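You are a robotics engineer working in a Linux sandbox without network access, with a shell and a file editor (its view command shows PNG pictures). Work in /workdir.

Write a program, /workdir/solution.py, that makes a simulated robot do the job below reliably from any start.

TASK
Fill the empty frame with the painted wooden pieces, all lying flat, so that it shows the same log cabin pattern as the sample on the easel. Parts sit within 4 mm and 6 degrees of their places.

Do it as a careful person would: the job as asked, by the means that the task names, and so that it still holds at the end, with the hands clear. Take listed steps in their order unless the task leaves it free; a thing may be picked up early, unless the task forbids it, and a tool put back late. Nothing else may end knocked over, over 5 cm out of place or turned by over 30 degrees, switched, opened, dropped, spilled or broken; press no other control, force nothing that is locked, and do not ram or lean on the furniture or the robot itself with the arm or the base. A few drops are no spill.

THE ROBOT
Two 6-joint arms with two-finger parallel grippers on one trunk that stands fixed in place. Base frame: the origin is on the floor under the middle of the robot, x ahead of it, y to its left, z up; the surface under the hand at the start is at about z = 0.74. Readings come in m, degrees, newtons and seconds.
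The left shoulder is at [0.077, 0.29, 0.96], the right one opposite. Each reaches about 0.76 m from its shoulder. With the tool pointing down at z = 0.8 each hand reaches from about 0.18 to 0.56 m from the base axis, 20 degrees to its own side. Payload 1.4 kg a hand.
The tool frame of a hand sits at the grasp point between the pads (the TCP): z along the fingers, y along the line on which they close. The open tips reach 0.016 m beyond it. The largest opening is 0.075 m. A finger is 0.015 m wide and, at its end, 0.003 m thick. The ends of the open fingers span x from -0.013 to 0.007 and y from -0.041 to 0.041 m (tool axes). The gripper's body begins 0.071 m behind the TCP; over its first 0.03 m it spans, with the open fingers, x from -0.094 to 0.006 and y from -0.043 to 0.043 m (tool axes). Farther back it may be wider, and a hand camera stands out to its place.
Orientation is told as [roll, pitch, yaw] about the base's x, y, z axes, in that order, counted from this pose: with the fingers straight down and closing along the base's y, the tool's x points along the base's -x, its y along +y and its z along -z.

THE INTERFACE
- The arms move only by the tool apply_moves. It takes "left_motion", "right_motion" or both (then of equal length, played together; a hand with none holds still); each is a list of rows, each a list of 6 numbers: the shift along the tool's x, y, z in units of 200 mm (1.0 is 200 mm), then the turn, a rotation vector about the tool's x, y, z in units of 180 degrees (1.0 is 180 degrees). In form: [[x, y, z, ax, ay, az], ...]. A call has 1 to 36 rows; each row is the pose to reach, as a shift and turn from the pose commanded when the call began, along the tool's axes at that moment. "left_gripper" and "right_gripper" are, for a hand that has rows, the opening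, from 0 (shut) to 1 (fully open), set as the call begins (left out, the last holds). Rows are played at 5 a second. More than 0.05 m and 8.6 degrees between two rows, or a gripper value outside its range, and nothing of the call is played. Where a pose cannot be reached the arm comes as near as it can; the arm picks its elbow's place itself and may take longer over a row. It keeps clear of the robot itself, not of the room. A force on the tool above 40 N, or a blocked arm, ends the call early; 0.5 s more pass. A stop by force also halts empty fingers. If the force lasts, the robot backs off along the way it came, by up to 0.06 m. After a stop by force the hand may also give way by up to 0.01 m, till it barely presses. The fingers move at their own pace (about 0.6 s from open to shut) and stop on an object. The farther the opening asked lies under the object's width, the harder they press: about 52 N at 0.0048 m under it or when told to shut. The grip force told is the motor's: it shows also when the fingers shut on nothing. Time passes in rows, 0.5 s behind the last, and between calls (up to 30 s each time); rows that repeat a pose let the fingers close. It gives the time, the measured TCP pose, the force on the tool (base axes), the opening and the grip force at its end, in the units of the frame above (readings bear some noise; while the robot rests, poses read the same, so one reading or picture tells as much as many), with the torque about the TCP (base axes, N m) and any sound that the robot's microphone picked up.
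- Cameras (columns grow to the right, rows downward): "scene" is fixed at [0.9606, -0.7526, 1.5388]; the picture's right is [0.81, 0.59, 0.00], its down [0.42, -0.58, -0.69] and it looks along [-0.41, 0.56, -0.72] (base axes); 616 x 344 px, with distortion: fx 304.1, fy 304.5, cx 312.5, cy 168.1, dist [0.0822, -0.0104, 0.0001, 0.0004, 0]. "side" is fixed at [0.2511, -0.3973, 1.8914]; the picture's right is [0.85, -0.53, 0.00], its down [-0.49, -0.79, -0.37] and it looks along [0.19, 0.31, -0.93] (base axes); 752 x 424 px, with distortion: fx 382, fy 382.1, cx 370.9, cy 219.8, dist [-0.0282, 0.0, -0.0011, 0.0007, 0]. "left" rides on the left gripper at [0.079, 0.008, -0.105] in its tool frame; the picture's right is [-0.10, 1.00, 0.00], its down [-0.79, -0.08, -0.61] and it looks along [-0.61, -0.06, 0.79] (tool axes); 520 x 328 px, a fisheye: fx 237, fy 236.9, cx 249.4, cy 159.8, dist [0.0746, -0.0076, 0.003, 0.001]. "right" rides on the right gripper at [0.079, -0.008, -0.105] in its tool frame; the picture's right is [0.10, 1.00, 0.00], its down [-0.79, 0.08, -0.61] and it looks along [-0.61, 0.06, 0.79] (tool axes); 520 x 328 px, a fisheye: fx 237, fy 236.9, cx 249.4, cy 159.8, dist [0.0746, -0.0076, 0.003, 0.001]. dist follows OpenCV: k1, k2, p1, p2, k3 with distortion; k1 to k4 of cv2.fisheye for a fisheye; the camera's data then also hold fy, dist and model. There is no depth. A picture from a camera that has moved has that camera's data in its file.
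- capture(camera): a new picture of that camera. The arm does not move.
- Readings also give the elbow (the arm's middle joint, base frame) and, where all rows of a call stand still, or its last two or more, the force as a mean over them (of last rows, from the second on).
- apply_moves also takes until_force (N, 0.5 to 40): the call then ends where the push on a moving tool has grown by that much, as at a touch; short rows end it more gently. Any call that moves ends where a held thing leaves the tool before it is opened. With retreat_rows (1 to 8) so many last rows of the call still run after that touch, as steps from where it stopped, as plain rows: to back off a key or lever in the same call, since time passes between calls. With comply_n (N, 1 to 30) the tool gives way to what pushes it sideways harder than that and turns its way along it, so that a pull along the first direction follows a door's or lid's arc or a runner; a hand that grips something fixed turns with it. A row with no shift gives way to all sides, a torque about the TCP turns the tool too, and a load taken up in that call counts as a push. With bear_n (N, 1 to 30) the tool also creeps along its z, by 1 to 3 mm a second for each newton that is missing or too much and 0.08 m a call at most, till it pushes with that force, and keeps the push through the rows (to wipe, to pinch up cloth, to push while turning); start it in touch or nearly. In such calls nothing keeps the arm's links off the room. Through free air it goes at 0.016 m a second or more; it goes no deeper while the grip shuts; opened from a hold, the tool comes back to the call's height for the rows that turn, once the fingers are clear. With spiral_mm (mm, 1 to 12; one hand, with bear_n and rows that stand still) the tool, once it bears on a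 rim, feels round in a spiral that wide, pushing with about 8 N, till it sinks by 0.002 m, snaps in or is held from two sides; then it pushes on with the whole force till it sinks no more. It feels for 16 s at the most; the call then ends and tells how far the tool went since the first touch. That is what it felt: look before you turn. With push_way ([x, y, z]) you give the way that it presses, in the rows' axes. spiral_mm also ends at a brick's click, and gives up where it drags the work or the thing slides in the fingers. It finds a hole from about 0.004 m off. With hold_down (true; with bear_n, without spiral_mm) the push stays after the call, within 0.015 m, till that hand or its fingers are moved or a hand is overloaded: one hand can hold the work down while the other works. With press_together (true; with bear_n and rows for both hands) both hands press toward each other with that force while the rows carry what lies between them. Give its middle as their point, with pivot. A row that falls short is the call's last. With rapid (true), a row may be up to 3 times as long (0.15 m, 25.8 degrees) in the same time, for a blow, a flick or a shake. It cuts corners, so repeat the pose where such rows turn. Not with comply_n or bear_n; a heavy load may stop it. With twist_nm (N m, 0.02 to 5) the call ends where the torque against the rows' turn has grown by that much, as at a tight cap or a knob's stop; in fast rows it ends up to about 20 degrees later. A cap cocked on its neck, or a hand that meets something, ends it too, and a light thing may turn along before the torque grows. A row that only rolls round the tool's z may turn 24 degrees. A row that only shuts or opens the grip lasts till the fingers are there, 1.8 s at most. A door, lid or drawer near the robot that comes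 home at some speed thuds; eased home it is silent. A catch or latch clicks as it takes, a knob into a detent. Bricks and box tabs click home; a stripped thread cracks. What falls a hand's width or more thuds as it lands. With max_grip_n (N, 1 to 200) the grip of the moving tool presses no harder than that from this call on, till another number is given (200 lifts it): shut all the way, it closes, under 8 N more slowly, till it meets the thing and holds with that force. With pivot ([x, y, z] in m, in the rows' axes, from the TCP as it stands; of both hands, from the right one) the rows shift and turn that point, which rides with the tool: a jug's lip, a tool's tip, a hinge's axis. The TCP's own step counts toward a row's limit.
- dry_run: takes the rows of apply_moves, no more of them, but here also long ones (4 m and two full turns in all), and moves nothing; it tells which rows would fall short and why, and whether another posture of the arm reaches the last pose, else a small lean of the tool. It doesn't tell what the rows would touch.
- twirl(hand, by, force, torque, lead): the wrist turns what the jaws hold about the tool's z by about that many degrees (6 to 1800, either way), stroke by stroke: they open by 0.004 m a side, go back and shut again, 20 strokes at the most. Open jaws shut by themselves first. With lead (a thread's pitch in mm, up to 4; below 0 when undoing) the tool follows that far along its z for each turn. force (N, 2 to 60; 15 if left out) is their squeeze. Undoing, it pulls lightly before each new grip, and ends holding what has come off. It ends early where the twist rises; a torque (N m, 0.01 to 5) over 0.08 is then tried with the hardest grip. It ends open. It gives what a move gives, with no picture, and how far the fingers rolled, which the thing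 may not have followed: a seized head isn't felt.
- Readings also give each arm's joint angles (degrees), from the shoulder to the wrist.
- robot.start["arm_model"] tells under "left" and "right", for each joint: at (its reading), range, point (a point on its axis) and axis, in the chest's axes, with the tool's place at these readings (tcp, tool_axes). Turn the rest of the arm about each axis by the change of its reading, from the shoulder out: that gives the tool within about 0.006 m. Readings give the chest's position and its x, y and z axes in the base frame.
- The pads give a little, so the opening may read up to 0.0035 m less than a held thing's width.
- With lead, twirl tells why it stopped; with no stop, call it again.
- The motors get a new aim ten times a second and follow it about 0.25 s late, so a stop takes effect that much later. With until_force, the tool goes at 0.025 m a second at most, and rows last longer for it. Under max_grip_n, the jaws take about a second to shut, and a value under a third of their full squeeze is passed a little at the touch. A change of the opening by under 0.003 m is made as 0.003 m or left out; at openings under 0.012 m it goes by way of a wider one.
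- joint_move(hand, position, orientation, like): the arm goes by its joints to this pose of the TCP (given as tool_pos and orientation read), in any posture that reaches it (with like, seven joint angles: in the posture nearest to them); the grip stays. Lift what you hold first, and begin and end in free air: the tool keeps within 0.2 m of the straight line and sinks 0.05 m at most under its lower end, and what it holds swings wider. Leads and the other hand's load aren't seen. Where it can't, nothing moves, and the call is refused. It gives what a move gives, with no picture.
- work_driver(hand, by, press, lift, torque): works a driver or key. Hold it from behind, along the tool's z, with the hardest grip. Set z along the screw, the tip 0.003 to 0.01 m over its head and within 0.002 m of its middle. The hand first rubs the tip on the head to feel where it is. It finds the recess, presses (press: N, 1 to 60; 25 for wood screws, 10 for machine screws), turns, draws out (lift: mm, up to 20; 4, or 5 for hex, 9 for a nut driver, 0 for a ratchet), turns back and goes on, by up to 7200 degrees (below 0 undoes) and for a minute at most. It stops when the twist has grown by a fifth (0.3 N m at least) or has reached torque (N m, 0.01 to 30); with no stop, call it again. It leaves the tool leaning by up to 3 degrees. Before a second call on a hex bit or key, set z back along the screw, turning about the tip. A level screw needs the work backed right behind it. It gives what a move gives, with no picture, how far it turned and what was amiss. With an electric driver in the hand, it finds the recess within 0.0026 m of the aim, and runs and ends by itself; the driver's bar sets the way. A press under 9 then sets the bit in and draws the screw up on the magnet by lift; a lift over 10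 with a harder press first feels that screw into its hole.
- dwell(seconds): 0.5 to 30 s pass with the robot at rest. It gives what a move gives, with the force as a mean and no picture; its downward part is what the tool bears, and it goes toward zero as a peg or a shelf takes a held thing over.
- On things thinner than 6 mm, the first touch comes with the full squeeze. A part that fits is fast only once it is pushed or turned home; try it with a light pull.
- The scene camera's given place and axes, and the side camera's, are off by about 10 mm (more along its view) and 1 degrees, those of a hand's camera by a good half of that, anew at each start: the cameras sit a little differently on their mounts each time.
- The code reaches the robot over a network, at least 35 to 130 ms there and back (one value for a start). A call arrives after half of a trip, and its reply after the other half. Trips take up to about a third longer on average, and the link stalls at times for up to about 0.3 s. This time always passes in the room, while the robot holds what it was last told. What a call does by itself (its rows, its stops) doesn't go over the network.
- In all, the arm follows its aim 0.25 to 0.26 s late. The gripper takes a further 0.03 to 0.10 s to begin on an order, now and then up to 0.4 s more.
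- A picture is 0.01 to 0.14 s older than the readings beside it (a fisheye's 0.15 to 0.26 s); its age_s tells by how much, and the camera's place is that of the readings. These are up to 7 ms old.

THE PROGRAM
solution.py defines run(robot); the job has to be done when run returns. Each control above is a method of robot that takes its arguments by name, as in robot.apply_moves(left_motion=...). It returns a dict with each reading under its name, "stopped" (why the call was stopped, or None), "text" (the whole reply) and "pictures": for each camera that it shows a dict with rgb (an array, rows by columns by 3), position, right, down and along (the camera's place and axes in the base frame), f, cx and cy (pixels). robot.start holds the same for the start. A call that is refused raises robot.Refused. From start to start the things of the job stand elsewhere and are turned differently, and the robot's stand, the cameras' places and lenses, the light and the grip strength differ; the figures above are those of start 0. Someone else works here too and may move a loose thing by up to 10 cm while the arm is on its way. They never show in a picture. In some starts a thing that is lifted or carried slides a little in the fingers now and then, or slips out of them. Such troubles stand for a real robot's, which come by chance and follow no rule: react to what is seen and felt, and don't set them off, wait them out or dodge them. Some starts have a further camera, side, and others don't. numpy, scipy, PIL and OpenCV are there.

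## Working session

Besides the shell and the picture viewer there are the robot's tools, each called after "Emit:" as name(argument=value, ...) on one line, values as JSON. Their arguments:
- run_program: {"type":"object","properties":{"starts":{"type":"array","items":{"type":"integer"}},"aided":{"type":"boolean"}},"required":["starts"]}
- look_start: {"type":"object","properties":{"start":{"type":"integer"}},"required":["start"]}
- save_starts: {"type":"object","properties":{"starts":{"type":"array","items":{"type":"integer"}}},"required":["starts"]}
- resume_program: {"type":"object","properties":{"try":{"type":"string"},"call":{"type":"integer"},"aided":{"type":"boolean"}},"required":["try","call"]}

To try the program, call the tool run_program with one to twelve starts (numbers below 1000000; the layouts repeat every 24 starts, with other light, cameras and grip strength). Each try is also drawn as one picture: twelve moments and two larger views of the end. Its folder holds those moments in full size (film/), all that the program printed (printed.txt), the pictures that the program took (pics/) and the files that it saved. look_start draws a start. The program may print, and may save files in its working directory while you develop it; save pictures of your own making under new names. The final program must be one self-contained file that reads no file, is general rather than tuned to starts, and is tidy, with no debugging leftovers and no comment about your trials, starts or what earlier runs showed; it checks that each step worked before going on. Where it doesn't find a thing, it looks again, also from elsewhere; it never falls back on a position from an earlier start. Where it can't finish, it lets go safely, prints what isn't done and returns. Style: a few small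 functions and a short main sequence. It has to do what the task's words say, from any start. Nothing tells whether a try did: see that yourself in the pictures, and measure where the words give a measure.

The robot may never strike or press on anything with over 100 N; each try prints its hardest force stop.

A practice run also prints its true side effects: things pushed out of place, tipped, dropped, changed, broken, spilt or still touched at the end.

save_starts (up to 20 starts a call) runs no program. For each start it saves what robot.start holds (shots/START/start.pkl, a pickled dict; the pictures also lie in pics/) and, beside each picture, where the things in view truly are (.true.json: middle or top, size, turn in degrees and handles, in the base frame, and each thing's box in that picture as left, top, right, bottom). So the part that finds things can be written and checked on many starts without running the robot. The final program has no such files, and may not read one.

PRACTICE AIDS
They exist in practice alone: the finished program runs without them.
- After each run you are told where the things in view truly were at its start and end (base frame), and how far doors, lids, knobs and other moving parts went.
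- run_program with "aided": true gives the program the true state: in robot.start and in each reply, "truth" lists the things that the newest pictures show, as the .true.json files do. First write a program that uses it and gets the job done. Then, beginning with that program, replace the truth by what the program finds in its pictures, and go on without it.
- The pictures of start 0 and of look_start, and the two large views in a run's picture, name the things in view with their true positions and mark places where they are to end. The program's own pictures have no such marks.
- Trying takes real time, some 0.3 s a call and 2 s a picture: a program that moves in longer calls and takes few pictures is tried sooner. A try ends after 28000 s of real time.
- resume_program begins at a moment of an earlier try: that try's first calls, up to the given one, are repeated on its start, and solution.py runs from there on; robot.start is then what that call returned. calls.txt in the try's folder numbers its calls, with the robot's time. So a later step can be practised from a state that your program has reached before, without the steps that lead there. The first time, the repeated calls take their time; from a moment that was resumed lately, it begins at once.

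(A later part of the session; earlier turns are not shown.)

View /workdir/v/a.png

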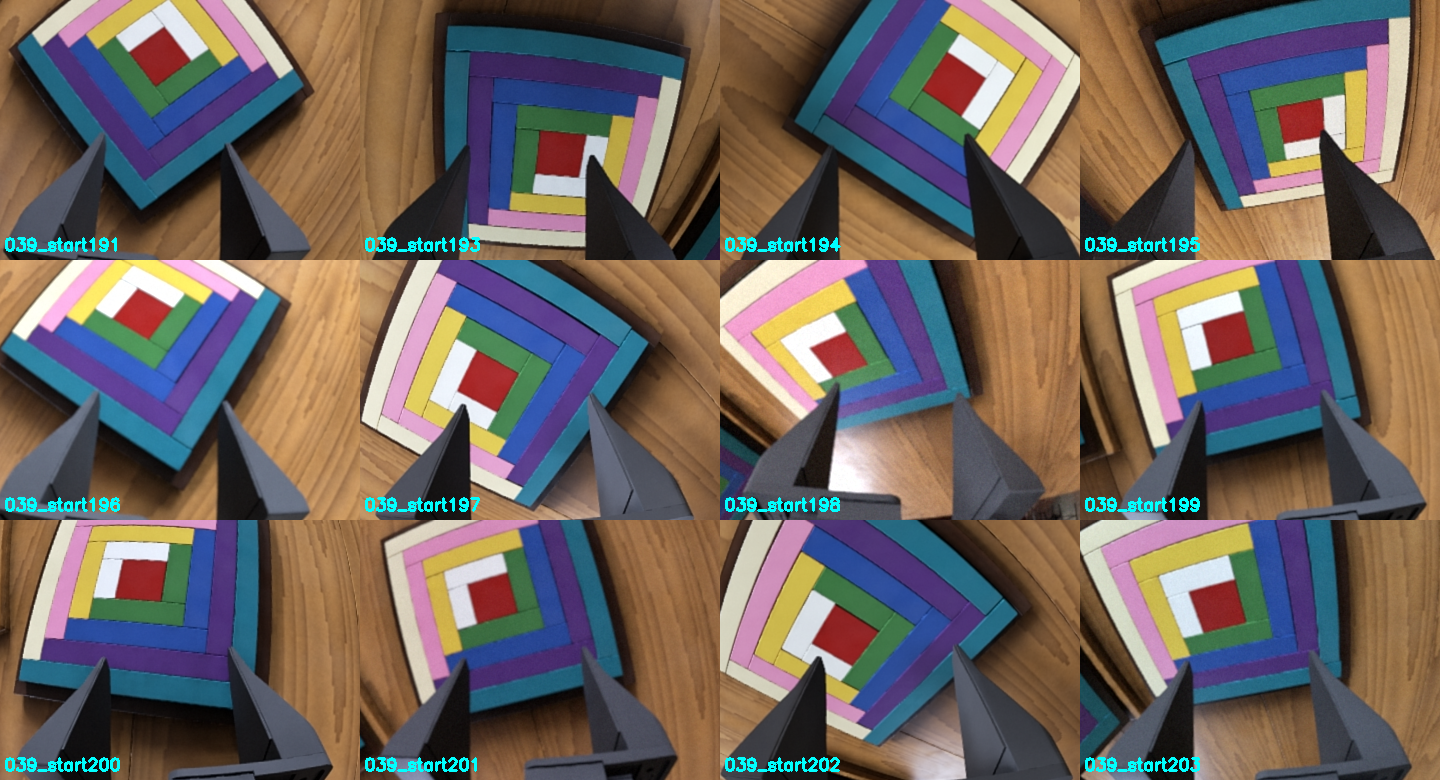

